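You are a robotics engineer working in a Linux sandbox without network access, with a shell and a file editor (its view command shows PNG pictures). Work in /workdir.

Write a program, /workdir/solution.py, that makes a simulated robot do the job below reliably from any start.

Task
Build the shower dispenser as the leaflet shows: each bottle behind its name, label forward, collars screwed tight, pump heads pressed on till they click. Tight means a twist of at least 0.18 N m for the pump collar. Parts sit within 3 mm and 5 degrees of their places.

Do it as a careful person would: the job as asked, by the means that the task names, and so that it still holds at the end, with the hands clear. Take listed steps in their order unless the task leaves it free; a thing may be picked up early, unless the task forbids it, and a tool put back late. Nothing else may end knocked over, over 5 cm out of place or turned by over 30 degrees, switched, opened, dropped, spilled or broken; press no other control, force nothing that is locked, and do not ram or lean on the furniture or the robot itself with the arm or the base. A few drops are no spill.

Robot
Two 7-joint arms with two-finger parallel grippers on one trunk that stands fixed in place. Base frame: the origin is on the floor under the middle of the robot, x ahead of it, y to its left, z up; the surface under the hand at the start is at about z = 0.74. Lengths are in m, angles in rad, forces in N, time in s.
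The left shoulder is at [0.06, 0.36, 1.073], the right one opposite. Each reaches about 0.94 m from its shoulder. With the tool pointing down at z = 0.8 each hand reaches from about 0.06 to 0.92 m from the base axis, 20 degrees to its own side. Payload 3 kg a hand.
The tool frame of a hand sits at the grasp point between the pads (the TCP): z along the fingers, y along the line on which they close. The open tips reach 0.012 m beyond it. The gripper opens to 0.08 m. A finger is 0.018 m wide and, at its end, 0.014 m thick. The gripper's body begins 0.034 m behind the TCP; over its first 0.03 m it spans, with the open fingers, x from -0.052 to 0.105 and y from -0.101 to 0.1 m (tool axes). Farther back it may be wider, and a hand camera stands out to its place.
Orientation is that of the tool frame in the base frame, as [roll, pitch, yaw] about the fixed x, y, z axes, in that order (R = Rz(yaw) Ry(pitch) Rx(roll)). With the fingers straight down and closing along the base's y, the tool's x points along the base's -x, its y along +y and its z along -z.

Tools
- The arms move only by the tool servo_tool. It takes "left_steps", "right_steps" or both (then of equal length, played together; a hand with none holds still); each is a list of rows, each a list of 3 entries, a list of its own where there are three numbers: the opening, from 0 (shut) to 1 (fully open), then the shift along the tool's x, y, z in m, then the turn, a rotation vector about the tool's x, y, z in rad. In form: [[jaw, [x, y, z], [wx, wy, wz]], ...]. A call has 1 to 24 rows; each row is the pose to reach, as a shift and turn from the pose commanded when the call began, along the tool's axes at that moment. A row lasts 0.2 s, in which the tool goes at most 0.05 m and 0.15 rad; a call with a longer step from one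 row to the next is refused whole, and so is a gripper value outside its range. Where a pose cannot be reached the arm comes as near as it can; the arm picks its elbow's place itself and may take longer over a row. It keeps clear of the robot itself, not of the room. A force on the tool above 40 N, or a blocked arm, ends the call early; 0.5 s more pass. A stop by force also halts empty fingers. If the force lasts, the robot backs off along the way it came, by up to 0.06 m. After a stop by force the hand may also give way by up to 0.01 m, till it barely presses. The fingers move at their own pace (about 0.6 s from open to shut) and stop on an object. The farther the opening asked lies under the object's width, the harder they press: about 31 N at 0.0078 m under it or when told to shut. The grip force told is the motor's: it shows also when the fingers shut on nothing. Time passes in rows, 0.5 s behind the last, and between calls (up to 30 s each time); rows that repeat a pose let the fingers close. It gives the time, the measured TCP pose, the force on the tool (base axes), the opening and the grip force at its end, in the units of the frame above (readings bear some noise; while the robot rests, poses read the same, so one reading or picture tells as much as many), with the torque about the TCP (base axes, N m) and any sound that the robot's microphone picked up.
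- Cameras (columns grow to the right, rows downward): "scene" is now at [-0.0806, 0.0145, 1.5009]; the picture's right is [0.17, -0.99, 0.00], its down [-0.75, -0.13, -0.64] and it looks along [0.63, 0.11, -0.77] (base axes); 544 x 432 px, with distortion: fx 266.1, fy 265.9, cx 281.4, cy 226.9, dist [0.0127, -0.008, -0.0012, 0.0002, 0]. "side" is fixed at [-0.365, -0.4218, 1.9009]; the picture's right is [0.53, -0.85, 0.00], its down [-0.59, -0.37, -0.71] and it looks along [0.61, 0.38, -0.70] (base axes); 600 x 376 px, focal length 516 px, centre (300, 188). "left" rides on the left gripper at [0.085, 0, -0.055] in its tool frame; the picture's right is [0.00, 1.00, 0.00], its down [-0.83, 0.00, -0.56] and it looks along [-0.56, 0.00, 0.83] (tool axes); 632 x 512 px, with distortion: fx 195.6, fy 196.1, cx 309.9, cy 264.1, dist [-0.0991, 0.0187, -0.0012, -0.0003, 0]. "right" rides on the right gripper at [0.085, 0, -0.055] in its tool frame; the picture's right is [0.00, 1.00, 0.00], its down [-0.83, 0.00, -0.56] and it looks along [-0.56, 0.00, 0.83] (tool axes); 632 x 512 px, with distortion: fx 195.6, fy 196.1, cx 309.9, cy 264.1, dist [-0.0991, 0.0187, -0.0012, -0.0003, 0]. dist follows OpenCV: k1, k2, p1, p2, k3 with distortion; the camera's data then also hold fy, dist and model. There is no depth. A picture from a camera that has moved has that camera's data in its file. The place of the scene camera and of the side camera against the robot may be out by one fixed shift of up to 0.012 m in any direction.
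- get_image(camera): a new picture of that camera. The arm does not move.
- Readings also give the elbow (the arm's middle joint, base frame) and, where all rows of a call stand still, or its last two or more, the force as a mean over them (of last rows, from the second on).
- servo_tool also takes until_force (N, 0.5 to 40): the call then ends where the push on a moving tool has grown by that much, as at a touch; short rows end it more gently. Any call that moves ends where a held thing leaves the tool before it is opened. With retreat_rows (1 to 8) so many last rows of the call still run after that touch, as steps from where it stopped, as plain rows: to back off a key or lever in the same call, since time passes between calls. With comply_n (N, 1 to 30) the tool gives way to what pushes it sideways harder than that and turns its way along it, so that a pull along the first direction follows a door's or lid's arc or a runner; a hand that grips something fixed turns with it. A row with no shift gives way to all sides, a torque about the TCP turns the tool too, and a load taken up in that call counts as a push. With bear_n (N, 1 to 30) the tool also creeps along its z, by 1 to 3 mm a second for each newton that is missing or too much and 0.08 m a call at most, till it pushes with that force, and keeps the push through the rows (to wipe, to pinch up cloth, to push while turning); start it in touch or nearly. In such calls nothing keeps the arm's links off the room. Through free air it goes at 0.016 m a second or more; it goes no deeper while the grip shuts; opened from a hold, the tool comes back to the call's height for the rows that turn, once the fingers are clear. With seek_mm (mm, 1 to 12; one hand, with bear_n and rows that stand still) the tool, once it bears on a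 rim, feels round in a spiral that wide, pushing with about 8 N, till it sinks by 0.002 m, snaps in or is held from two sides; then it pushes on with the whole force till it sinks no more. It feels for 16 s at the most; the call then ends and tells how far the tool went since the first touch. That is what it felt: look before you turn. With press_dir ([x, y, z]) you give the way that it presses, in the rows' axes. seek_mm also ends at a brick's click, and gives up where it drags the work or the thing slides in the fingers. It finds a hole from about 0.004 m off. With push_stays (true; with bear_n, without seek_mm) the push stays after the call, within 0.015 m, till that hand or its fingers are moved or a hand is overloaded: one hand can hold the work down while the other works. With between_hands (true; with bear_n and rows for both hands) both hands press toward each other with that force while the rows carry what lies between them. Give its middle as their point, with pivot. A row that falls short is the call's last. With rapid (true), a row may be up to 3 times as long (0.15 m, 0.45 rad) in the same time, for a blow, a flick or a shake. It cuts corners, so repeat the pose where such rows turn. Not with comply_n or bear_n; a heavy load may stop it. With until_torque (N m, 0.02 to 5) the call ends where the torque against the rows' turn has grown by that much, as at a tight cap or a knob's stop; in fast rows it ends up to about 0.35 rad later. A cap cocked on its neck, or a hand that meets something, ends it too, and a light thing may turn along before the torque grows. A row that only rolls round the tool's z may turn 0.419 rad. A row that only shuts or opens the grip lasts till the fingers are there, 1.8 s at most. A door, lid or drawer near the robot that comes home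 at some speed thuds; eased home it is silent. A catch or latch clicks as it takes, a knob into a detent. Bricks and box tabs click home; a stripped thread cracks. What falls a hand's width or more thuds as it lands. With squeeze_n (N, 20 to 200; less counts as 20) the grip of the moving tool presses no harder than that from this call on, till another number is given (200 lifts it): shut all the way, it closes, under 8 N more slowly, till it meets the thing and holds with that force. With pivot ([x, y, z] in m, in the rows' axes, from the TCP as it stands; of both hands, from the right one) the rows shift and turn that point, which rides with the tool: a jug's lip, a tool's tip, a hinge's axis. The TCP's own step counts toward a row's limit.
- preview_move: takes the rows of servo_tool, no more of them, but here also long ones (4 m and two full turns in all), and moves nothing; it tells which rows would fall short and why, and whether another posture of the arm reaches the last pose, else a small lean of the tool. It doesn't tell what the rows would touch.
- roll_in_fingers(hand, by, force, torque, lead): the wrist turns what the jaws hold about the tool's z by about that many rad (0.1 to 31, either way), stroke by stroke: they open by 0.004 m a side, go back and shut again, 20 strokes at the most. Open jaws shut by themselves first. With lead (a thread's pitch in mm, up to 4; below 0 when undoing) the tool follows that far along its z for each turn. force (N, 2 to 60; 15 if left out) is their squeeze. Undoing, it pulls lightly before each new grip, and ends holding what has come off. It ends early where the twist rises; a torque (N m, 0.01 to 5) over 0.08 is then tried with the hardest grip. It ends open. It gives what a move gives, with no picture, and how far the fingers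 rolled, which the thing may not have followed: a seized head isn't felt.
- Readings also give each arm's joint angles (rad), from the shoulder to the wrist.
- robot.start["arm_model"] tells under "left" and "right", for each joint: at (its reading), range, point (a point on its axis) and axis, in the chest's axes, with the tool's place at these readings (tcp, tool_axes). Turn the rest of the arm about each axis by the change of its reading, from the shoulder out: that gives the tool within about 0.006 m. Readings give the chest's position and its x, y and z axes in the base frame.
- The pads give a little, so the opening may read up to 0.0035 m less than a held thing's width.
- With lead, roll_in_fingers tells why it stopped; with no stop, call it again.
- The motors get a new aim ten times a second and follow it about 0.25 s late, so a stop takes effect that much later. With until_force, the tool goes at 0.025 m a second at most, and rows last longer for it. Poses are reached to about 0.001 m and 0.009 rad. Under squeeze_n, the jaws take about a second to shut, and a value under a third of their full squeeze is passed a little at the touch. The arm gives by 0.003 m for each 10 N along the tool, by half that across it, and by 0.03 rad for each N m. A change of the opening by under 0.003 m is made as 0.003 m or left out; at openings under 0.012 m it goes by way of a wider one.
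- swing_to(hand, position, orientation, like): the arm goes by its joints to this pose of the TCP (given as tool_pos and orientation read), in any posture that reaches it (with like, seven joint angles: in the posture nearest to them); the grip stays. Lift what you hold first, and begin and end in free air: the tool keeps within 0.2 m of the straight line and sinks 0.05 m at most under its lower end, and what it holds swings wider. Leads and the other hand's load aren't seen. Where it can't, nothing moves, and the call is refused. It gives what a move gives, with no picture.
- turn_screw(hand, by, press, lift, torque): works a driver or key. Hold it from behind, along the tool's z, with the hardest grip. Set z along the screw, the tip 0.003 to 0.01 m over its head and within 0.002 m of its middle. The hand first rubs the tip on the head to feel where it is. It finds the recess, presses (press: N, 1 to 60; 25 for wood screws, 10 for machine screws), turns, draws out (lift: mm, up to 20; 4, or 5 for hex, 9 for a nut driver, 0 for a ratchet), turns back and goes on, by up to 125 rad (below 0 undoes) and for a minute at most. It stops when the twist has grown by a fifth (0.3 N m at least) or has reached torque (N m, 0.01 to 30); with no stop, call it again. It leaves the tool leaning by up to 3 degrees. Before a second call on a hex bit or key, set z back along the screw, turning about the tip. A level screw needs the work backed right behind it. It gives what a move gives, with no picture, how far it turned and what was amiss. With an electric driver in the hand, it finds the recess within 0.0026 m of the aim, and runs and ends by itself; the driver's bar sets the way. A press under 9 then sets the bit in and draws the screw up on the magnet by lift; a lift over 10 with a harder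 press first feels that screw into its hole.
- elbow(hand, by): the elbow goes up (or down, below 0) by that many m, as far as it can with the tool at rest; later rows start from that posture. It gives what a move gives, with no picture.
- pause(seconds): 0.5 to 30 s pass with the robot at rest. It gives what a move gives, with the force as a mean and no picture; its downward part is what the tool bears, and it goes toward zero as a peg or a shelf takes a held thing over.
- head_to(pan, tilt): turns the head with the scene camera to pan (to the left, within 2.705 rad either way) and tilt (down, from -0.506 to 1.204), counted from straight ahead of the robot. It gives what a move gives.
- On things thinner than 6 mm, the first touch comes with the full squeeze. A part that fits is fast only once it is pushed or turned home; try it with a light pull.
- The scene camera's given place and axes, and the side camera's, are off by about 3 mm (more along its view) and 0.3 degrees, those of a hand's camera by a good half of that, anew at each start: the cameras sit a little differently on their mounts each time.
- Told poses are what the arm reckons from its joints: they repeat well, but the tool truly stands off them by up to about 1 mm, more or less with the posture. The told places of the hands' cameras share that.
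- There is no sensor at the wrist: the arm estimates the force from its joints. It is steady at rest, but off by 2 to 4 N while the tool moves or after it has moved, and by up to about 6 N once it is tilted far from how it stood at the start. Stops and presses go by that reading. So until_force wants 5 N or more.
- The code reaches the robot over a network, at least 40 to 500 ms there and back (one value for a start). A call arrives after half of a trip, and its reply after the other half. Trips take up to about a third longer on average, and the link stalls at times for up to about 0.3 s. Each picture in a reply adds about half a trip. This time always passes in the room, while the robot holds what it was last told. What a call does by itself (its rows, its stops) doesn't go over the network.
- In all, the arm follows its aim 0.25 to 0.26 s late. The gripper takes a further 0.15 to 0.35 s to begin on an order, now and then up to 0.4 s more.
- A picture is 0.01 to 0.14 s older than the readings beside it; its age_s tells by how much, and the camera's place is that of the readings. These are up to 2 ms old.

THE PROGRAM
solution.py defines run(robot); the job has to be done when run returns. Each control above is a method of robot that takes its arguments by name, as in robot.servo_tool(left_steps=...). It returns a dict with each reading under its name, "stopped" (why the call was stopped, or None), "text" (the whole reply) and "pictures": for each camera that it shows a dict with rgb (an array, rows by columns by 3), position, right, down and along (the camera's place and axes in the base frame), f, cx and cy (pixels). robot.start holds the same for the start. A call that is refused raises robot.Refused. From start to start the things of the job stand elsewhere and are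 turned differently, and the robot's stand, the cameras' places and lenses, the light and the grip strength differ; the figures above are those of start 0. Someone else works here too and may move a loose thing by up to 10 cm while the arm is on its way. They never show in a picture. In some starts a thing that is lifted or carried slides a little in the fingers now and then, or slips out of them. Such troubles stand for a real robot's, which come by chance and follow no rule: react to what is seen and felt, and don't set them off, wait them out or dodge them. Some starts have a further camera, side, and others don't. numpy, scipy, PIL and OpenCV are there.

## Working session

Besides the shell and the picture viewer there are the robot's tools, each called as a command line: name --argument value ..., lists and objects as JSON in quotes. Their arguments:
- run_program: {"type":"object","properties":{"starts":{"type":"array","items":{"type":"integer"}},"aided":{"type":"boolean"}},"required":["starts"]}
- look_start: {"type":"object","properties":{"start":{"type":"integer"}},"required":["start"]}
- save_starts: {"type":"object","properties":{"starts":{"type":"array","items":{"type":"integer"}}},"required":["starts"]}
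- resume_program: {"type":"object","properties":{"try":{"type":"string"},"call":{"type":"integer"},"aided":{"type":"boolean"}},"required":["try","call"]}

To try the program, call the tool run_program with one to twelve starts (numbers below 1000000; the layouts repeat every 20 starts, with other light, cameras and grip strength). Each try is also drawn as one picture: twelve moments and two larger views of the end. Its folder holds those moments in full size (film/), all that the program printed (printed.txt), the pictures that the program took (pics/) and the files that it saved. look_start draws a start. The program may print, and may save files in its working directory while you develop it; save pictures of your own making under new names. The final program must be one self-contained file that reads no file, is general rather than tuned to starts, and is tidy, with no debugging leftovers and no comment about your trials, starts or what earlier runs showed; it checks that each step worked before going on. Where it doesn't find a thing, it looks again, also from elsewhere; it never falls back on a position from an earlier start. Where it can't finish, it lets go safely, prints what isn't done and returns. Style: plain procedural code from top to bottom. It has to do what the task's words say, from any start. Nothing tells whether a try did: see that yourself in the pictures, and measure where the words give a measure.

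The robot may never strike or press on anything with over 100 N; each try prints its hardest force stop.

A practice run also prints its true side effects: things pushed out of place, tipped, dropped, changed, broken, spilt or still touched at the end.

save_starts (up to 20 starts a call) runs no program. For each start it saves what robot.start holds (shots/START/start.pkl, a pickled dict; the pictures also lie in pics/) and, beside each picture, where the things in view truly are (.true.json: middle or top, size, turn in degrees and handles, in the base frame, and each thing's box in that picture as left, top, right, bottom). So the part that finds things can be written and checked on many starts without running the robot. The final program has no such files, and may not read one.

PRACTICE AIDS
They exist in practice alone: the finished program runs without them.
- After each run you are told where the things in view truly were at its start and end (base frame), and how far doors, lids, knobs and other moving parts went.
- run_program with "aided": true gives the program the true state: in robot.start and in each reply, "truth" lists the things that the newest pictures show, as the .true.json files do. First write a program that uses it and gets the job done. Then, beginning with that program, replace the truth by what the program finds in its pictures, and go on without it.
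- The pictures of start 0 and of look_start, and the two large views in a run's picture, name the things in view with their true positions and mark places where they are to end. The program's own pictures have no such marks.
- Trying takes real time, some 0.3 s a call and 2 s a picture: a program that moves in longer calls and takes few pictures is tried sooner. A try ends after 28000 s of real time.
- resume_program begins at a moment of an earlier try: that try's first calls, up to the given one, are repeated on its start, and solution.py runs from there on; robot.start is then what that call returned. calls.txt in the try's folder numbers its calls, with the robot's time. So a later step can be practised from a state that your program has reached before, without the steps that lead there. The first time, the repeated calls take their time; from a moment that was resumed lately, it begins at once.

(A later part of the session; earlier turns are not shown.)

```bash
cd /workdir && cat src/d_parts.py
```

```text
# ---------------------------------------------------------------- the parts in pictures

# Shares of a part's edges that the pictures bear out: enough to believe in it, and to look no further.
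SURE, PLAIN = 0.42, 0.55


def shades(P, views, blockers):
    """The logarithms of the colours that the pictures show at these points."""
    seen = [colours(view, P)[in_sight(P, view, blockers)] for view in views]
    return np.log(np.vstack(seen + [np.ones((1, 3))]) + 1)


def redness(P, views, blockers):
    """How much redder than green the pictures are at these points."""
    red, green, _ = shades(P, views, blockers).T
    return np.median(red - green)


def board_points():
    return apply(world.kit, grid(np.arange(-0.17, 0.12, 0.02), span(0.32, 0.02), [0]))


def dimmed(view):
    """The view without what is brighter than the board, such as print; the dark small parts stand out in it."""
    level = np.exp(np.median(shades(board_points(), [view], blockers_for(None)), axis=0))
    return with_edges(view, np.minimum(view['smooth'], np.float32(level)))


def core_points(kind, pose):
    return np.vstack([apply(middle, grid(*[span(0.6, 0.3)] * 3) * half)
                      for _, middle, half in placed(SHAPES[kind]['solids'], pose)])


def bottle_hue(pose, views, blockers):
    """The redness of a bottle beside its label, against that of the grey board."""
    bare = np.vstack([grid(span(0.012, 0.012), [-0.0235, 0.0235], np.arange(0.015, 0.09, 0.015)),
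                      grid([-0.0195, 0.0195], span(0.016, 0.008), [0.008, 0.088]),
                      grid([-0.014, 0.014], [-0.018, 0.018], [0.0956])])
    blockers = blockers + placed(SHAPES['bottle']['solids'], pose)
    return redness(apply(pose, bare), views, blockers) - redness(board_points(), views, blockers)


def colour_fits(thing, pose, views):
    """Whether what is seen at pose can be this part: a bottle of its own hue rather than another's;
    a small part not light and, on its side, where its outline is too plain to go by, darker than all round it."""
    blockers = blockers_for(thing)
    if thing.hue is not None:
        hue = bottle_hue(pose, views, blockers)
        return not any(t.slot is None and abs(t.hue - hue) + 0.1 * (t.pose is not None) < abs(thing.hue - hue)
                       for t in of_kind('bottle'))
    if thing.kind in SMALL:
        core = core_points(thing.kind, pose)
        around = core.mean(0) + rims(ring(0.07, 0), 0.005)[:, :3]
        own, board, near = (np.median(shades(P, views, blockers)) for P in (core, board_points(), around))
        return own < (min(board, near) - 0.4 if abs(pose[2, 2]) < 0.5 else max(board, near) + 0.2)
    return True


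def read_label(bottle, view):
    """Weighs which broad face bears the print, and turns the bottle's frame to have it at -x."""
    eye = apply(inv(bottle.pose), camera_of(view)[:3, 3]) - [0, 0, 0.058]
    side = np.sign(eye[0])
    facing = (abs(eye[0]) - 0.019) / norm(eye)
    face = apply(bottle.pose, grid([side * 0.019], span(0.014, 0.002), np.arange(0.022, 0.089, 0.002)))
    seen = in_sight(face, view, blockers_for(bottle)).reshape(15, -1)
    count = seen.sum(0)
    shade = np.log(colours(view, face) + 10).reshape(15, -1, 3)
    profile = (shade * seen[..., None]).sum(0) / np.maximum(count, 1)[:, None]
    usable = np.minimum(np.minimum(count[4:], count[2:-2]), count[:-4]) >= 8
    if facing < 0.25 or usable.sum() < 15:
        return
    print_marks = norm(profile[4:] - 2 * profile[2:-2] + profile[:-4], axis=1)[usable].mean()
    bottle.label_weight -= side * facing * np.clip(np.log(print_marks / 0.045), -1, 1)
    if bottle.label_weight < 0:
        bottle.pose = bottle.pose @ spin(z=np.pi)
        bottle.label_weight *= -1


def fit_resting(thing, pose, views, schedule=FINE, height=0.0001):
    """Fits a part that stands or lies still near pose."""
    shape = shape_of(thing)
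    lean = 0.03 if abs(pose[2, 2]) < np.cos(10 * DEG) or thing.kind == 'bar' else 0.004
    if lean > 0.01:
        height = max(height, 0.001)
    middle = apply(pose, shape['edges'][:, :3].mean(0))
    return fit(shape, pose, views, blockers_for(thing), shift(*middle),
               [0.004, 0.004, height, lean, lean, 0.2], schedule)


def neck_support(bottle, pose, views):
    """How well the pictures bear out a neck where a bottle at pose has it."""
    body, neck = SHAPES['bottle']['solids']
    return fit(model(0.002, [neck]), pose, views, blockers_for(bottle) + placed([body], pose), pose @ neck[1],
               [0.0003] * 3 + [0.0001] * 3, FINE[1:])[1]


def rest_turns(kind, rest):
    """A rest turned about the upright, in steps, all the ways in which it looks different."""
    level = abs(rest[2, 2]) > 0.999
    step = {'bar': 4, 'collar': 360}.get(kind, 15) if level else 8
    return [spin(z=yaw * DEG) @ rest for yaw in range(0, 180 if level and kind in ('bar', 'bottle') else 360, step)]


def other_rests(kind, pose, views):
    """Guesses at how else a small part may rest on the spot where it seems to have this pose."""
    shape = SHAPES[kind]
    spot = np.r_[(pose @ shape['solids'][0][1])[:2, 3], apply(pose, shape['edges'][:, :3])[:, 2].min()]
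    spots = spot + grid(span(0.002, 0.001), span(0.002, 0.001), [0])
    on_pump = spot[2] - world.kit[2, 3] > SCREWED_SEAT
    for rest in sum(RESTS[kind][:1 if on_pump else None], []):
        turns = rest_turns(kind, rest)
        for first in range(0, len(turns), 12):
            yield from search(shape, turns[first:first + 12], spots, views, 1, 0)


def fit_any_turn(thing, pose, views):
    """Fits a resting part near pose. A lying bottle's neck is sought at both ends; a small part may be
    any way up, with its spout to any side."""
    def evidence(result):
        count = sum(len(shown_edges(shape_of(thing), result[0], view, [])) for view in views)
        return (result[1] - 0.2) * count * (1 + 0.02 * result[0][:3, 2] @ pose[:3, 2] + 0.02 * (result is fits[0]))

    fits = [fit_resting(thing, pose, views, COARSE)]
    if thing.kind == 'bottle' and lean_of(pose) > 60 * DEG:
        end_for_end = fits[0][0] @ shift(z=0.0948) @ spin(x=np.pi)
        if neck_support(thing, end_for_end, views) > neck_support(thing, fits[0][0], views) + 0.15:
            return fit_resting(thing, end_for_end, views, COARSE)
    if thing.kind in SMALL:
        fits += [fit_resting(thing, guess, views) for guess in other_rests(thing.kind, fits[0][0], views)]
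    return max(fits, key=evidence)


def overlaps(thing, pose):
    """Whether the part at pose would take up the room of another, of the caddy or of the pumps' rack."""
    core = core_points(thing.kind, pose)
    others = solids_of(t for t in world.things if t is not thing) + placed(CADDY['solids'], world.caddy)
    others += placed([RACK] * (thing.kind != 'pump'), world.kit)
    return any((np.abs(apply(inv(middle), core)) < np.maximum(0.7 * half, half - 0.006)).all(1).any()
               for _, middle, half in others)


def recognise(thing, guesses, views, least):
    """Gives the part the guessed pose that the pictures bear out best, if any has the least support."""
    thing.label_weight, best = 0, None
    for guess in guesses:
        pose, support, shown = fit_resting(thing, guess, views, COARSE)
        if support > least and shown > 0.55 and not overlaps(thing, pose) and colour_fits(thing, pose, views):
            least, best = support, pose
    if best is None:
        return
    thing.pose = fit_any_turn(thing, best, views)[0]
    for view in views if thing.kind == 'bottle' else ():
        read_label(thing, view)


def ground(P, margin=0.0):
    """The height of the board, or of the table beside it, under points."""
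    _, middle, half = BOARD['solids'][0]
    on_board = (np.abs(apply(inv(world.kit @ middle), P))[:, :2] < half[:2] + margin).all(1)
    return world.kit[2, 3] - 2 * half[2] * ~on_board


def resting_spots(kind, centre, reach, raised):
    """A fine grid round a point: of the free places on the board and the table or, if raised,
    of those on the tops of the bigger things that stand there."""
    spots = apply(world.kit, grid(np.arange(-0.28, 0.22, 0.004), span(0.48, 0.004), [0]))
    spots = spots[norm(spots[:, :2] - centre[:2], axis=1) < reach]
    spots[:, 2] = ground(spots)

    def over(middle, half, margin):
        return (np.abs(apply(inv(middle), spots))[:, :2] < half[:2] + margin).all(1)

    fixed = placed([RACK], world.kit) + placed(CADDY['solids'][:1], world.caddy)
    if not raised:
        return spots[~np.any([over(middle, half, 0) for _, middle, half in fixed], axis=0)]
    built = [solid for solid in solids_of(t for t in world.things if t.slot is not None) if not solid[0]]
    tops, depths = (solids_of(of_kind('bar')), [0]) if kind in SMALL else (fixed + built, (0, 0.008, 0.016))
    return np.vstack([spots[:0]] + [spots[over(middle, half, 0.012)] * [1, 1, 0] + [0, 0, middle[2, 3] + half[2] - sunk]
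                                    for _, middle, half in tops for sunk in depths])


def resting_guesses(kind, rests, spots, views):
    """The likeliest poses of a part in one of the given rests, turned any way."""
    if not len(spots):
        return []
    return [pose for rest in rests for pose in search(SHAPES[kind], rest_turns(kind, rest), spots, views, 8, 0.012)]


def guess_rounds(kind, views, centre, reach, thorough):
    """Ever more guesses at a part's pose, the likeliest first, each time with the support that settles it."""
    guesses = [world.kit @ store for store in STORES.get(kind, [])]
    yield guesses, SURE
    rounds = product(RESTS[kind], sorted({False, thorough}))
    for rests, raised in sorted(rounds, key=lambda pair: pair[1] and kind in SMALL):
        guesses += resting_guesses(kind, rests, resting_spots(kind, centre, reach, raised), views)
        yield guesses, PLAIN if thorough else SURE
    yield guesses, SURE


def locate(things, views, centre, reach, thorough=False):
    """Looks for parts of one kind where they are kept, then on the ground within reach of centre;
    if thorough, also on top of other things."""
    for guesses, least in guess_rounds(things[0].kind, views, centre, reach, thorough):
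        for thing in things:
            if thing.pose is None:
                recognise(thing, guesses, views, least)
        if all(thing.pose is not None for thing in things):
            return


def fit_seated(thing, seat, views):
    """The pose and support of a part that should rest on its seat, or has stuck on its way there."""
    spots = seat[:3, 3] + grid(span(0.002, 0.001), span(0.002, 0.001), np.arange(-0.007, 0.025, 0.001))
    guesses = search(SHAPES[thing.kind], [shift(*-seat[:3, 3]) @ seat], spots, views, 3, 0.002)
    height = {'bottle': 0.0005, 'pump': 0.0005}.get(thing.kind, 0.001)
    fits = [fit_resting(thing, guess, views, height=height) for guess in [seat] + guesses]
    return max(fits, key=lambda f: f[1] + 0.04 * (f is fits[0]))[:2]


def grip_frame(tool, pose):
    """A frame on the part's axis between the pads: y along their closing line, z along the axis."""
    y, axis = tool[:3, 1], pose[:3, 2]
    x = np.cross(y, axis) / norm(np.cross(y, axis))
    frame = shift(*(pose[:3, 3] + axis * ((tool[:3, 3] - pose[:3, 3]) @ axis)))
    frame[:3, :3] = np.array([x, y, np.cross(x, y)]).T
    return frame


def fit_held(thing, view):
    """The pose of the part in the fingers: as it was gripped, unless a slid one fits clearly better."""
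    shape, blockers = shape_of(thing), blockers_for(thing)
    frame = grip_frame(view['tool'], thing.pose)
    swivels = thing.kind in ('bottle', 'head')
    gripped = fit(shape, thing.pose, [view], blockers, frame,
                  [0.0004, 0.0002, 0.0002, 0.006, 0.006, 0.05 if swivels else 0.003])
    about_grip = [shift(*-frame[:3, 3]) @ frame @ spin(y=pitch) @ spin(z=yaw) @ inv(frame) @ thing.pose
                  for pitch in span(21 * DEG, 3 * DEG) for yaw in span(30 * DEG * swivels, 6 * DEG)]
    spots = apply(frame, grid(span(0.007, 0.001), [0], np.arange(-0.011, 0.004, 0.001)))
    slid = [fit(shape, guess, [view], blockers, grip_frame(view['tool'], guess),
                [0.002, 0.0003, 0.002, 0.008, 0.06, 0.1 if swivels else 0.003])
            for guess in [thing.pose] + search(shape, about_grip, spots, [view], 3, 0.002)]

    def evidence(result):
        tipped = np.clip(lean_of(inv(thing.pose) @ result[0]) - 2 * DEG, 0, 0.1)
        return result[1] + 0.06 * (result is gripped) - 1.5 * tipped

    pose, support, _ = max(gripped, *slid, key=evidence)
    if support < 0.33:
        raise Trouble(f'the {thing.kind} is not seen in the fingers')
    return pose
```

```bash
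cd /workdir && python3 tmp/sum.py '051_start368' | cut -c1-150 | grep -v "  tw \|locate\|LOSE\| cpu\|NOT YET" | tail -90
```

```text
  [head 2] 724 #417  NOTE DROP head at 0.36
  [head 2] 724 #418  HEARD thud
  [head 2] 728 #419  TROUBLE INJECTED drop
  [head 2] 764 #440  NOTE DROP head at 0.20
  [head 2] 764 #441  HEARD thud
  [head 2] 767 #442  TROUBLE INJECTED drop
  [head 2] 870 #485  NOTE DROP head at 0.25
  [head 2] 870 #486  HEARD thud
  [head 2] 873 #487  TROUBLE INJECTED drop
  [head 2] 916 #507  TROUBLE the fingers did not close on the head
  [head 2] 932 #517  TROUBLE a part has been moved
  [head 2] 960 #532  TROUBLE a part has been moved
  [head 2] 1002 #551  TROUBLE the fingers did not close on the head
  [head 2] 1019 #561  TROUBLE a part has been moved
  [head 2] 1102 #586  TROUBLE the fingers did not close on the head
  [head 2] 1129 #600  TROUBLE the fingers did not close on the head
  [head 2] 1157 #614  TROUBLE the fingers did not close on the head
  [head 2] 1184 #628  TROUBLE the fingers did not close on the head
  [head 2] 1216 #642  TROUBLE the fingers did not close on the head
  [head 2] 1247 #656  TROUBLE the fingers did not close on the head
  [head 2] 1274 #670  TROUBLE the fingers did not close on the head
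  [head 2] 1301 #684  TROUBLE the fingers did not close on the head
  [head 2] 1332 #699  TROUBLE the fingers did not close on the head
  [head 2] 1365 #713  TROUBLE the fingers did not close on the head
  [head 2] 1385 #723  TROUBLE a part has been moved
  [head 2] 1468 #749  TROUBLE the fingers did not close on the head
  [head 2] 1488 #759  TROUBLE a part has been moved
  [head 2] 1537 #770  RELAY None
  [head 2] 1537 #770  NOTE ROUGH (-75.7 -174.7 10.3 y9 l90.1) roll -106 -> ('(-154.5 -307.8 10.3 y-30 l90.1)', 'right', 9, None, 'lean 0')
  [head 2] 1569 #774  TROUBLE the head is not quite where it was
  [head 2] 1576 #779  RELAY None
  [head 2] 1576 #779  NOTE ROUGH (-67.5 -170.3 10.1 y56 l91.1) roll -14 -> ('(-151.5 -258.7 10.3 y-15 l91.1)', 'right', 10, None, 'lean 0')
  [head 2] 1603 #783  TROUBLE the head is not quite where it was
  [head 2] 1611 #788  RELAY None
  [head 2] 1611 #788  NOTE ROUGH (-85.0 -163.8 9.7 y73 l87.0) roll 51 -> ('(-106.7 -309.4 9.7 y168 l87.0)', 'right', 13, None, 'lean 0')
  [head 2] 1646 #792  TROUBLE the head is not quite where it was
  [head 2] 1653 #797  TROUBLE the head is not quite where it was
    clicks 0
```

```bash
cd /workdir && cat src/dev.py; cat tmp/sum.py; cat tmp/h.py
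```

```text
# ================================================================ development wrapper
import pickle, time, traceback, functools
np.set_printoptions(precision=1, suppress=True, linewidth=220)
LOG = []
LOGF = open('log.txt', 'w')
DEV = SimpleNamespace(truth=None, calls=0, depth=0, tq='', cpu=time.process_time())
NAME = {'bottle': 'bottle', 'bar': 'locking bar', 'pump': 'dispenser pump', 'collar': 'pump collar', 'head': 'pump head'}


def say(*a):
    t = world.reply['time'] if hasattr(world, 'reply') else 0
    print('%4.0f #%d' % (t, DEV.calls), ' ' * DEV.depth, *a, file=LOGF)
    LOGF.flush()


def rel(T):
    if T is None:
        return 'None'
    R = inv(world.kit) @ T
    return '(%.1f %.1f %.1f y%.0f l%.1f)' % (*(R[:3, 3] * 1000), yaw_of(R) / DEG, lean_of(R) / DEG)


def off(thing):
    if DEV.truth is None or thing.pose is None:
        return ''
    c = []
    for e in DEV.truth:
        if NAME[thing.kind] in e['name'] and 'foot_top_z' in e:
            T = shift(e['centre'][0], e['centre'][1], e['foot_top_z'][0]) @ spin(z=(e['yaw'] + 90) * DEG)
            c.append((T @ shift(0.0085) if thing.kind == 'head' else T, e))
    if not c:
        return 'no truth'
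    T, e = min(c, key=lambda x: norm(x[0][:3, 3] - thing.pose[:3, 3]))
    return 'err %s y%.0f true tilt %s' % ((thing.pose - T)[:3, 3] * 1000, wrap(yaw_of(thing.pose) - yaw_of(T)) / DEG, e['tilt'])


class Spy:
    def __init__(self, robot):
        self.robot, self.start, self.Refused = robot, robot.start, robot.Refused

    def __getattr__(self, name):
        def call(**kw):
            r = getattr(self.robot, name)(**kw)
            DEV.calls += 1
            if 'truth' in r and r.get('pictures'):
                DEV.truth = r['truth']
            LOG.append(dict(call=name, n=DEV.calls, kw={k: v for k, v in kw.items() if 'steps' not in k},
                            r={k: v for k, v in r.items() if k not in ('truth', 'pictures', 'text')}))
            if name == 'get_image':
                p = dict(r['pictures'][kw['camera']])
                p['png'] = cv2.imencode('.webp', p.pop('rgb'), [cv2.IMWRITE_WEBP_QUALITY, 101])[1] if False else cv2.imencode('.png', p.pop('rgb'), [cv2.IMWRITE_PNG_COMPRESSION, 3])[1]
                DEV.pic = p
            if r.get('heard'):
                say('HEARD', r['heard'])
            if r.get('stopped') and 'as much as was asked' not in r['stopped']:
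                say('STOP', r['stopped'])
            for k in r if name != 'elbow' else ():
                if not k.startswith(('left_', 'right_', 'chest', 'head ', 'stopped', 'time', 'text', 'truth', 'pictures', 'taken', 'heard', 'stops so', 'hardest')) and 'allow a turn' not in k:
                    say('NOTE', k, str(r[k])[:100])
            if 'until_torque' in kw and r['stopped']:
                DEV.tq = r['stopped'][11:17]
            return r
        return call


def _init(self, message):
    Exception.__init__(self, message)
    say('TROUBLE', message)
Trouble.__init__ = _init


def hook(name, after=None, before=None):
    inner = globals()[name]
    @functools.wraps(inner)
    def outer(*a, **k):
        if before:
            before(*a, **k)
        out = inner(*a, **k)
        if after:
            after(out, *a, **k)
        return out
    globals()[name] = outer


def _snap(view, hand):
    LOG.append(dict(tag=traceback.extract_stack()[-5].name + '/' + traceback.extract_stack()[-3].name, hand=hand, pic=DEV.pic, T=view['tool'].copy(), opening=view['opening'], truth=DEV.truth,
                    n=DEV.calls, time=world.reply['time'], kit=world.kit, caddy=getattr(world, 'caddy', None), mount=dict(world.mount), bias=dict(world.bias), origin=getattr(world, 'origin', None),
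                    things=[dict(vars(t)) for t in world.things], held=[t is world.held for t in world.things], in_hand=getattr(world, 'in_hand', None)))


def gdesc(g):
    if np.isinf(g.cost):
        return 'NONE'
    return '%s cost %.1f tilt %.0f yaw %.0f open %.0f' % (g.hand, g.cost, lean_of(g.take @ DOWN) / DEG, yaw_of(g.take @ DOWN) / DEG, g.opening * 1000)


hook('snapshot', _snap)
hook('find_kit', lambda out, v: say('kit', None if out is None else (out[:3, 3] * 1000, round(yaw_of(out) / DEG, 2))))
hook('calibrate', lambda out, h, v, s: say('calibrated', h, out[:3, 3] * 1000, round(yaw_of(out) / DEG, 2)))
hook('survey', lambda out: [say('found', t.kind, rel(t.pose), t.hue and round(t.hue, 2), round(t.label_weight, 1), off(t)) for t in world.things])
hook('install', lambda out, t, s, b=None: say('INSTALLED' if out else 'NOT YET', t.kind, rel(t.pose), off(t), 'cpu %.0f' % (time.process_time() - DEV.cpu)), lambda t, s, b=None: say('== install', t.kind, s, rel(t.pose)))
hook('pick', lambda out, t, g: say('picked', 'open %.1f' % (reading(g.hand, 'opening') * 1000), reading(g.hand, 'grip_force')), lambda t, g: say('pick', gdesc(g), rel(g.goal)))
hook('check_loose_parts', lambda out, v, t: say('hover', rel(t.pose), off(t)))
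def _held(out, t, v):
    d = untwist(inv(t.pose) @ out)
    say('held change', d[:3] * 1000, d[3:] / DEG, off(SimpleNamespace(kind=t.kind, pose=out)))
hook('fit_held', _held)
hook('seat_over', lambda out, b, g, v: say('seat', rel(out), 'base', off(b)))
hook('lower', lambda out, t, h, g, b: say('lowered dz %.1f' % ((world.aim[h] @ world.in_hand - out)[2, 3] * 1000), reading(h, 'contact_force')))
hook('press_down', lambda out, h, d: say('pressed', reading(h, 'contact_force'), rel(world.aim[h])))
hook('see_at', lambda out, t, g, v: say('seen', rel(t.pose), '%.2f' % DEV.sup, off(t)))
hook('stroke', lambda out, h, p, lo, hi, s: (say('stroke %.0f squeeze %d twist %.2f' % ((hi - lo) / DEG, s, out), DEV.tq), setattr(DEV, 'tq', '')))
hook('locate', lambda out, ts, *a, **k: DEV.miss and say('locate', ts[0].kind, [rel(t.pose) for t in DEV.miss]), lambda ts, *a, **k: setattr(DEV, 'miss', [t for t in ts if t.pose is None]))
hook('is_fast', lambda out, h: DEV.was or say('NOTE PULL', out, DEV.sup), lambda h: setattr(DEV, 'was', world.fast))
hook('lose', lambda out, t, p: say('LOSE', t.kind))
hook('plan_relay', lambda out, t, g: say('RELAY', rel(getattr(out, 'goal', None))))
hook('plan_rough_move', lambda out, t: say('NOTE ROUGH', rel(t.pose), 'roll %.0f' % roll_of(t.pose), '->', 'NONE' if out is NO_WAY else (rel(out.goal), out.hand, round(out.cost), out.width, 'lean %.0f' % (180 - lean_of(t.pose @ out.take) / DEG))))
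_fit = fit
def fit(*a, **k):
    out = _fit(*a, **k)
    DEV.fit = out
    return out
hook('follow_caddy', lambda out, v: say('caddy', rel(world.caddy), '%.2f %.2f %.2f' % (yaw_of(inv(world.kit) @ world.caddy) / DEG, *DEV.fit[1:]), 'LOST' if out is None else ''))
hook('fit_seated', lambda out, t, s, v: setattr(DEV, 'sup', out[1]))
_run = run


def run(robot):
    try:
        _run(Spy(robot))
    except Exception as error:
        traceback.print_exc(file=LOGF)
        print('CRASH', repr(error)[:100])
    say('END cpu %.0f' % (time.process_time() - DEV.cpu))
    pickle.dump(LOG, open('log.pkl', 'wb'))
import sys,glob,re
import numpy as np
for d in sorted(sum([glob.glob('/workdir/runs/'+p) for p in sys.argv[1:]],[])):
    try: lines=open(d+'/log.txt').read().splitlines()
    except: continue
    print('=====',d.split('/')[-1],lines[-1].strip()[:60])
    cur='';tw=[];tilt=[];clicks=0
    for l in lines:
        if '== install' in l: cur=' '.join(l.split('== install ')[1].split()[:2])
        m=re.search(r'twist (-?[\d.]+) (\S*)',l)
        if m and 'stroke' in l: tw.append(m.group(1).replace('0.','.')+('*' if m.group(2) else ''))
        elif tw and 'seen' in l: print('    tw',cur,' '.join(tw)); tw=[]
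        if 'HEARD' in l and 'snap' in l: clicks+=1; continue
        if any(k in l for k in('TROUBLE','NOTE','HEARD','LOSE','RELAY','NOT YET','LOST','Error','Traceback')): print('  [%s]'%cur,l.strip()[:150])
        if 'locate' in l and cur and l.count("'")==2: print('  [%s]'%cur,l.strip()[:150])
        m=re.search(r'held change \[(.*?)\] \[(.*?)\]',l)
        if m:
            a,b=[np.array(x.split(),float) for x in m.groups()]
            if np.linalg.norm(a)>1.5 or np.linalg.norm(b)>3: print('  [%s]'%cur,l.strip()[:150])
        m=re.search(r'INSTALLED (\w+).*true tilt (\d+)',l)
        if m and int(m.group(2))>1: print('  [%s]'%cur,l.strip()[:150])
    print('    clicks',clicks)
import sys,os,pickle,time,glob
os.environ.setdefault('OPENBLAS_NUM_THREADS','1')
sys.path[:0]=['/workdir/tmp']
from logs import load,pic,mont
for f in sorted(glob.glob('/workdir/src/[a-z]_*.py')): exec(compile(open(f).read(),f,'exec'),globals())
cv2.setNumThreads(1)
np.set_printoptions(precision=2,suppress=True,linewidth=200)
def mk(e):
    p=pic(e); v=make_view(p,e['hand'],e['T'],e['opening']); v['rgb']=p['rgb']; v['tag']=e['tag']; return v
def kit_true(L):
    C=[t for e in L if 'pic' in e for t in e['truth'] if t['name']=='locking bar'][0]['centre']; return shift(C[0]+.14,C[1],.752)
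def told(L): return {h:[inv(e['T'])@camera_pose(e['pic']) for e in L if 'pic' in e and e['hand']==h][0] for h in HANDS}
def draw(v,Es,crop=None,scale=3,pad=12):
    uvs=[pixels(v,apply(inv(camera_of(v)),E[:,:3])) for E in Es]; uv=np.vstack(uvs)
    if crop is None: crop=np.r_[np.maximum(uv.min(0)-pad,0),np.minimum(uv.max(0)+pad,[632,512])].astype(int)
    x0,y0,x1,y1=crop; im=cv2.resize(v['rgb'][y0:y1,x0:x1],None,fx=scale,fy=scale,interpolation=cv2.INTER_CUBIC)
    for uv,col in zip(uvs,[(255,0,0),(0,255,255),(255,255,0),(0,255,0),(255,0,255)]*9):
        for p in (uv-[x0,y0]+0.5)*scale-0.5: cv2.circle(im,(int(round(p[0])),int(round(p[1]))),1 if scale>1.5 else 0,col,-1)
    return im[::-1,::-1]
NAME={'bottle':'bottle','bar':'locking bar','pump':'dispenser pump','collar':'pump collar','head':'pump head'}
def true_things(truth):
    out=[]
    for e in truth:
        for k,n in NAME.items():
            if n in e['name']:
                T=shift(e['centre'][0],e['centre'][1],e['foot_top_z'][0])@spin(z=(e['yaw']+90)*DEG)
                out.append(SimpleNamespace(kind=k,name=e['name'],pose=T@shift(0.0085) if k=='head' else T,tilt=e['tilt']))
    return out
def restore(e):
    """world as it was at a logged picture; gives the view (aligned)"""
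    world.kit=e['kit']; world.caddy=e.get('caddy',e['kit']); world.mount=dict(e['mount']); world.things=[SimpleNamespace(**{**t,'tried':[]}) for t in e['things']]
    world.held=next((t for t,h in zip(world.things,e['held']) if h),None); world.in_hand=e['in_hand']; world.busy=e['hand']
    v=mk(e)
    if world.held: world.held.pose=v['tool']@world.in_hand
    if world.kit is not None: align(v)
    if world.held: world.held.pose=v['tool']@world.in_hand
    return v
def at(L,n): return next(e for e in L if 'pic' in e and e['n']==n)
```

```bash
cd /workdir && sed -n '/#487 /,/#600 /p' runs/051_start368/log.txt | cut -c1-170; cat tmp/t72.py
```

```text
 873 #487  TROUBLE INJECTED drop
 875 #488  LOSE head
 885 #496  locate head ['(-89.6 -186.2 18.1 y1 l179.9)']
 885 #496  NOTE round head (-89.6 -186.2 18.1 y1 l179.9) cpu 5 [('pump head', array([-106., -151.,    9.]), 123.0, 0), ('pump head', array([ -98., -186.,    9.]), 90.0, 1
 895 #499  caddy (0.0 0.5 -0.0 y-0 l0.0) -0.04 0.59 1.00 
 895 #499  == install head 2 (-113.2 -156.1 -0.0 y-147 l0.2)
 895 #499  pick right cost 7.1 tilt 0 yaw 152 open 66 (0.1 68.5 143.0 y-0 l0.0)
 904 #503  hover (-113.7 -155.9 -0.0 y-147 l0.2) err [-0.4 -0.2 -0.4] y-0 true tilt 0
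 916 #507  TROUBLE the fingers did not close on the head
 924 #513  caddy (-0.0 0.5 -0.0 y-0 l0.0) -0.04 0.64 1.00 
 924 #513  == install head 2 (-113.7 -155.9 -0.0 y-147 l0.2)
 924 #513  pick right cost 7.1 tilt 0 yaw 152 open 66 (0.0 68.5 143.0 y-0 l0.0)
 932 #517  LOSE head
 932 #517  TROUBLE a part has been moved
 944 #525  locate head ['(-111.5 -170.6 -0.0 y-147 l0.1)']
 944 #525  NOTE round head (-111.5 -170.6 -0.0 y-147 l0.1) cpu 4 [('pump head', array([-104., -166.,    9.]), 122.0, 0), ('pump head', array([ -98., -183.,    9.]), 97.0,
 953 #528  caddy (-0.0 0.5 -0.0 y-0 l0.0) -0.03 0.59 1.00 
 953 #528  == install head 2 (-111.5 -170.6 -0.0 y-147 l0.1)
 953 #528  pick right cost 6.1 tilt 0 yaw 180 open 66 (0.0 68.5 143.0 y-0 l0.0)
 960 #532  LOSE head
 960 #532  TROUBLE a part has been moved
 972 #540  locate head ['(-89.9 -181.7 18.1 y9 l180.0)']
 972 #540  NOTE round head (-89.9 -181.7 18.1 y9 l180.0) cpu 5 [('pump head', array([-104., -166.,    9.]), 122.0, 0), ('pump head', array([ -98., -183.,    9.]), 97.0, 1
 983 #543  caddy (-0.0 0.5 -0.0 y-0 l0.0) -0.07 0.59 1.00 
 983 #543  == install head 2 (-111.5 -170.8 -0.0 y-149 l0.1)
 983 #543  pick right cost 6.2 tilt 0 yaw 180 open 66 (0.0 68.5 143.0 y-0 l0.0)
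 990 #547  hover (-111.5 -170.6 0.0 y-149 l0.1) err [-0.2 -0.1 -0.4] y-1 true tilt 0
1002 #551  TROUBLE the fingers did not close on the head
1010 #557  caddy (-0.0 0.5 -0.0 y-0 l0.0) -0.04 0.59 1.00 
1010 #557  == install head 2 (-111.5 -170.6 0.0 y-149 l0.1)
1010 #557  pick right cost 7.8 tilt 0 yaw -160 open 66 (0.0 68.5 143.0 y-0 l0.0)
1019 #561  LOSE head
1019 #561  LOSE head
1019 #561  TROUBLE a part has been moved
1032 #569  locate head ['(-79.8 -185.0 18.1 y33 l179.9)']
1032 #569  NOTE round head (-79.8 -185.0 18.1 y33 l179.9) cpu 5 [('pump head', array([ -97., -175.,    9.]), 144.0, 0), ('pump head', array([ -87., -189.,    9.]), 121.0,
1047 #575  locate head ['(-102.2 -181.6 -0.8 y153 l0.0)']
1047 #575  NOTE round head (-102.2 -181.6 -0.8 y153 l0.0) cpu 51 [('pump head', array([ -97., -175.,    9.]), 144.0, 0), ('pump head', array([ -87., -189.,    9.]), 121.0
1082 #578  caddy (0.0 0.5 -0.0 y-0 l0.0) -0.07 0.62 1.00 
1082 #578  == install head 2 (-102.2 -181.6 -0.8 y153 l0.0)
1082 #578  pick right cost 24.9 tilt 5 yaw 180 open 50 (0.1 68.5 143.0 y-0 l0.0)
1094 #582  hover (-102.0 -182.2 -0.8 y155 l0.0) err [ 0.2 -0.4 -1.1] y-79 true tilt 0
1102 #586  TROUBLE the fingers did not close on the head
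1110 #592  caddy (0.1 0.5 -0.0 y-0 l0.0) -0.07 0.59 1.00 
1110 #592  == install head 2 (-102.0 -182.2 -0.8 y155 l0.0)
1110 #592  pick right cost 25.4 tilt 5 yaw 170 open 50 (0.1 68.5 143.0 y-0 l0.0)
1122 #596  hover (-101.5 -181.4 -0.7 y162 l0.0) err [-0.4 -0.4 -1.1] y-73 true tilt 0
1129 #600  TROUBLE the fingers did not close on the head
from h import *
L=load(sys.argv[1]); a,b=int(sys.argv[2]),int(sys.argv[3]); kind=sys.argv[4]
ims=[];names=[]
for e in [e for e in L if 'pic' in e and a<=e['n']<=b]:
    v=restore(e)
    tr=min([x for x in e['truth'] if NAME[kind] in x['name'] and not (x['tilt']<3 and x['centre'][2]>.86)],key=lambda x:norm(v['tool'][:3,3]-x['centre']),default=None)
    if tr is None: continue
    C=apply(inv(camera_of(v)),np.array(tr['centre'])); u=pixels(v,C).astype(int); r=int(np.clip(7/C[2],25,75))
    if not (r<u[0]<632-r and r<u[1]<512-r): continue
    Es=[shown_edges(shape_of(t),t.pose,v,[])[::2] for t in of_kind(kind) if t.pose is not None and t.slot is None]
    Es=[E for E in Es if len(E)] or [np.zeros((1,6))]
    ims.append(draw(v,Es,crop=(u[0]-r,u[1]-r,u[0]+r,u[1]+r),scale=150/r)); names.append('%d %s y%d t%d'%(e['n'],np.round(1000*apply(inv(world.kit),np.array(tr['centre']))).astype(int),tr['yaw'],tr['tilt']))
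mont(ims,5,'/workdir/tmp/m.png',names)
```

```bash
cd /workdir/tmp && python3 t72.py 051_start368 487 660 head 2>&1 | tail -3
```

```text
(no output)
```

View /workdir/tmp/m.png

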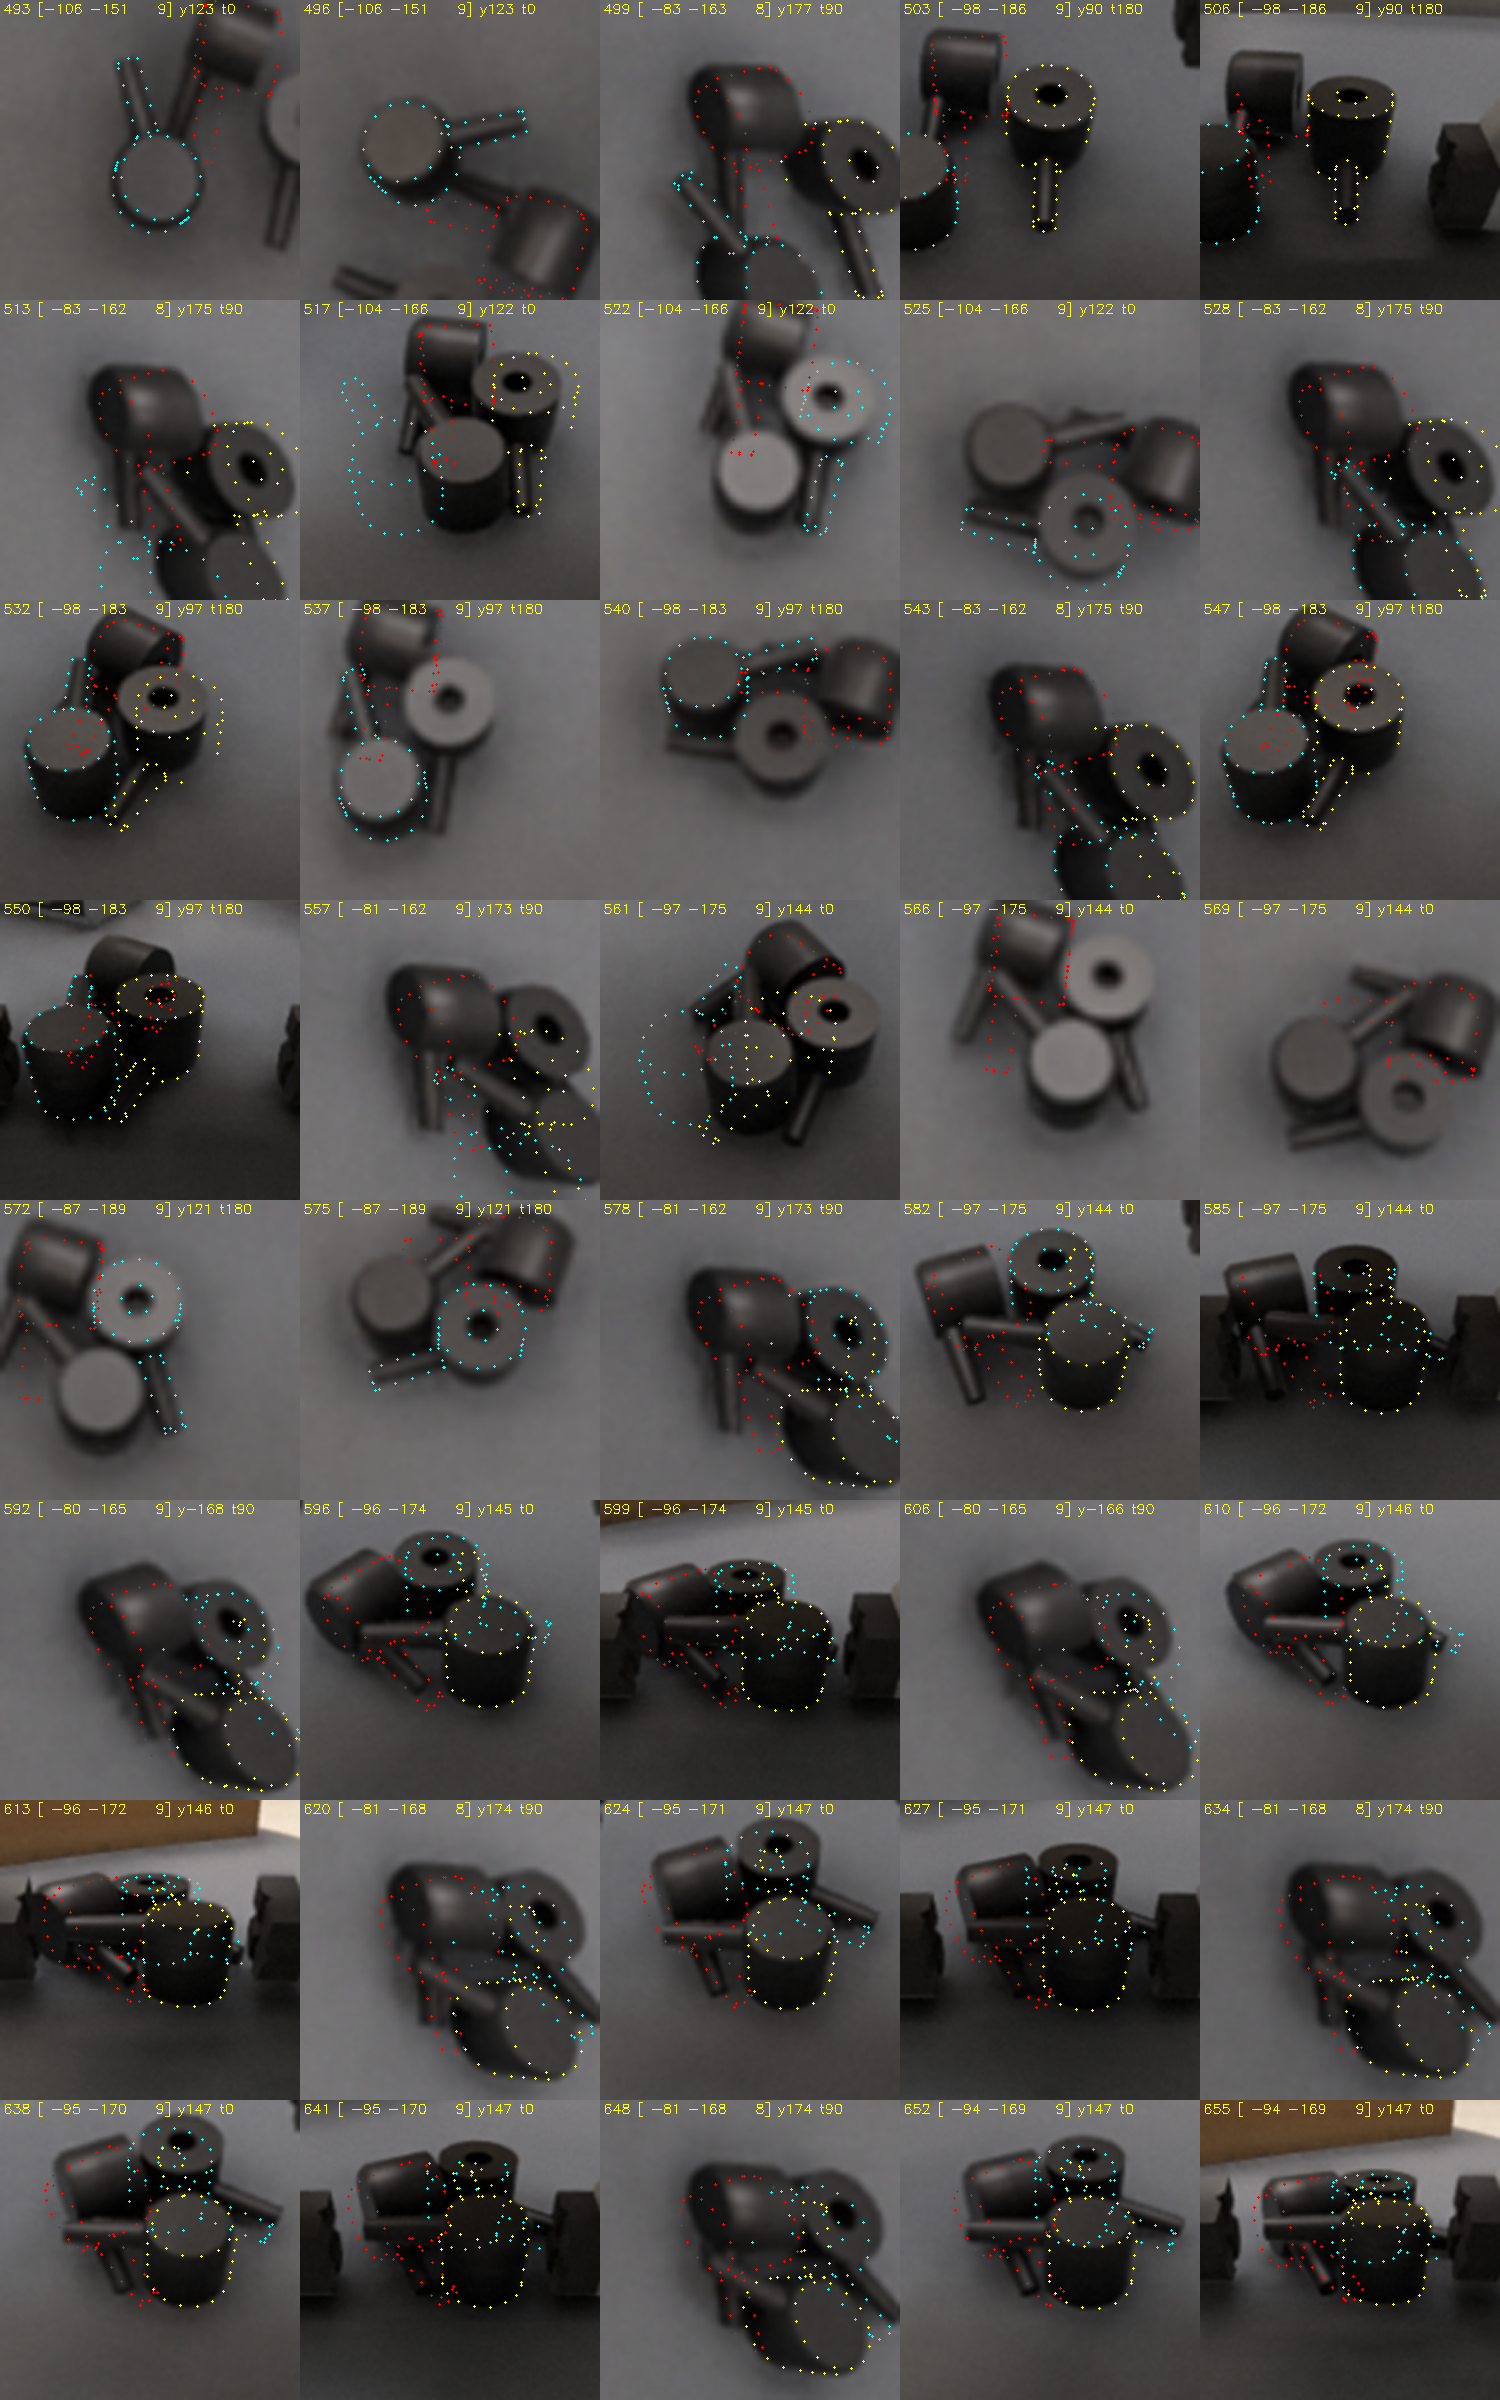

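```bash
cd /workdir && python3 tmp/sum.py '051_start369' '051_start370' | cut -c1-150 | grep -v "  tw \|locate\|LOSE\| cpu\|NOT YET\|INJECTED\|thud" | tail -100; grep -n "def hand_points" -A12 src/b_shapes.py
```

```text
  [head 2] 671 #426  NOTE DROP head at 0.34
  [head 2] 736 #449  NOTE DROP head at 0.19
  [head 2] 775 #472  NOTE DROP head at 0.38
  [head 2] 814 #495  NOTE DROP head at 0.37
  [head 2] 860 #518  NOTE DROP head at 0.43
  [head 2] 925 #547  NOTE DROP head at 0.23
  [head 2] 970 #570  NOTE DROP head at 0.17
  [head 2] 1000 #584  RELAY None
  [head 2] 1000 #584  NOTE ROUGH (-154.3 -162.9 10.6 y-6 l90.2) roll -107 -> ('(-148.5 -252.7 11.5 y14 l20.0)', 'right', 6, 0.0204, 'lean 40')
  [head 1] 1125 #646  RELAY None
  [head 1] 1125 #646  NOTE ROUGH (-54.1 -66.1 9.8 y-25 l90.1) roll 106 -> ('(-154.5 -307.8 10.2 y150 l90.1)', 'right', 17, None, 'lean 10')
  [head 1] 1197 #669  RELAY None
  [head 1] 1197 #669  NOTE ROUGH (-159.2 -312.7 10.1 y175 l89.1) roll 108 -> ('(-151.6 -259.1 10.8 y170 l89.1)', 'right', 6, None, 'lean 0')
  [head 1] 1232 #673  TROUBLE the head is not quite where it was
  [head 1] 1240 #678  RELAY None
  [head 1] 1240 #678  NOTE ROUGH (-157.5 -313.2 9.4 y177 l92.2) roll 35 -> ('(-148.5 -158.5 10.5 y-167 l92.2)', 'right', 6, None, 'lean 0')
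  [head 1] 1268 #682  TROUBLE the head is not quite where it was
  [head 1] 1275 #687  RELAY None
  [head 1] 1275 #687  NOTE ROUGH (-156.8 -312.4 8.6 y5 l87.6) roll -17 -> ('(-96.1 -246.8 9.8 y118 l87.6)', 'right', 6, None, 'lean 0')
  [head 1] 1307 #691  TROUBLE the head is not quite where it was
  [head 1] 1316 #696  RELAY None
  [head 1] 1316 #696  NOTE ROUGH (-157.8 -312.9 9.5 y175 l91.8) roll 70 -> ('(-154.4 -307.6 10.4 y151 l91.8)', 'right', 6, None, 'lean 0')
  [head 1] 1344 #700  TROUBLE the head is not quite where it was
  [head 1] 1352 #705  RELAY None
  [head 1] 1352 #705  NOTE ROUGH (-156.8 -312.4 8.4 y6 l87.4) roll -16 -> ('(-151.6 -259.4 9.7 y-1 l87.4)', 'right', 6, None, 'lean 0')
  [head 1] 1382 #709  TROUBLE the head is not quite where it was
  [head 1] 1390 #714  RELAY None
  [head 1] 1390 #714  NOTE ROUGH (-156.7 -313.1 8.9 y-9 l92.0) roll -36 -> ('(-148.5 -158.6 10.5 y7 l92.0)', 'right', 6, None, 'lean 0')
  [head 1] 1413 #718  TROUBLE the head is not quite where it was
  [head 1] 1421 #723  RELAY None
  [head 1] 1421 #723  NOTE ROUGH (-157.8 -313.2 9.5 y177 l92.7) roll 35 -> ('(-97.0 -247.1 10.6 y-66 l92.7)', 'right', 6, None, 'lean 0')
  [head 1] 1449 #727  TROUBLE the head is not quite where it was
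  [head 1] 1456 #732  RELAY None
  [head 1] 1456 #732  NOTE ROUGH (-157.1 -312.6 8.8 y176 l89.6) roll 106 -> ('(-154.6 -307.9 10.2 y150 l89.6)', 'right', 6, None, 'lean 0')
  [head 1] 1481 #736  TROUBLE the head is not quite where it was
  [head 1] 1489 #741  RELAY None
  [head 1] 1489 #741  NOTE ROUGH (-158.1 -313.2 10.0 y176 l92.0) roll 35 -> ('(-151.5 -258.6 10.5 y173 l92.0)', 'right', 7, None, 'lean 0')
  [head 1] 1515 #745  TROUBLE the head is not quite where it was
  [head 1] 1524 #751  RELAY None
  [head 1] 1524 #751  NOTE ROUGH (-158.4 -312.8 10.0 y176 l88.8) roll 107 -> ('(-148.4 -159.1 10.3 y-170 l88.8)', 'right', 7, None, 'lean 0')
  [head 1] 1558 #759  TROUBLE stopped in row 1 (right hand): the force on the tool passed its limit at 43 N (the readings are from after the stop); th
  [head 1] 1566 #765  RELAY None
  [head 1] 1566 #765  NOTE ROUGH (-158.4 -312.7 10.0 y176 l88.0) roll 107 -> ('(-96.2 -246.8 10.5 y-69 l88.0)', 'right', 7, None, 'lean 0')
  [head 1] 1594 #769  TROUBLE the head is not quite where it was
  [head 1] 1602 #774  RELAY None
  [head 1] 1602 #774  NOTE ROUGH (-157.6 -313.9 10.6 y-173 l91.8) roll 108 -> ('(-154.3 -307.5 11.4 y149 l91.8)', 'right', 7, None, 'lean 0')
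  [head 1] 1656 #796  RELAY None
  [head 1] Traceback (most recent call last):
  [head 1] raise RuntimeError('too many')
  [head 1] RuntimeError: too many
    clicks 1
  [bottle 1] 111 #55  TROUBLE stopped in row 4 (left hand): the held thing left the tool; the commanded pose is now the measured one
  [head 2] 745 #428  NOTE DROP head at 0.34
  [head 2] 788 #453  NOTE DROP head at 0.17
  [head 2] 840 #480  NOTE DROP head at 0.22
  [head 2] 884 #505  NOTE DROP head at 0.16
  [head 2] 929 #529  NOTE DROP head at 0.15
  [head 2] 976 #554  NOTE DROP head at 0.34
  [head 2] 1067 #574  RELAY None
  [head 2] 1067 #574  NOTE ROUGH (-57.7 -19.9 9.9 y-95 l89.2) roll -106 -> NONE
  [head 2] 1067 #574  TROUBLE there is no way to take the head
  [head 2] 1125 #584  RELAY None
  [head 2] 1125 #584  NOTE ROUGH (-57.7 -16.4 10.3 y-95 l88.5) roll -107 -> NONE
  [head 2] Traceback (most recent call last):
  [head 2] raise RuntimeError('no way')
  [head 2] RuntimeError: no way
    clicks 0
144:def hand_points(opening):
145-    finger = FINGER + [0, opening / 2, 0]
146-    return np.vstack([PALM, finger, finger * [1, -1, 1]])
```

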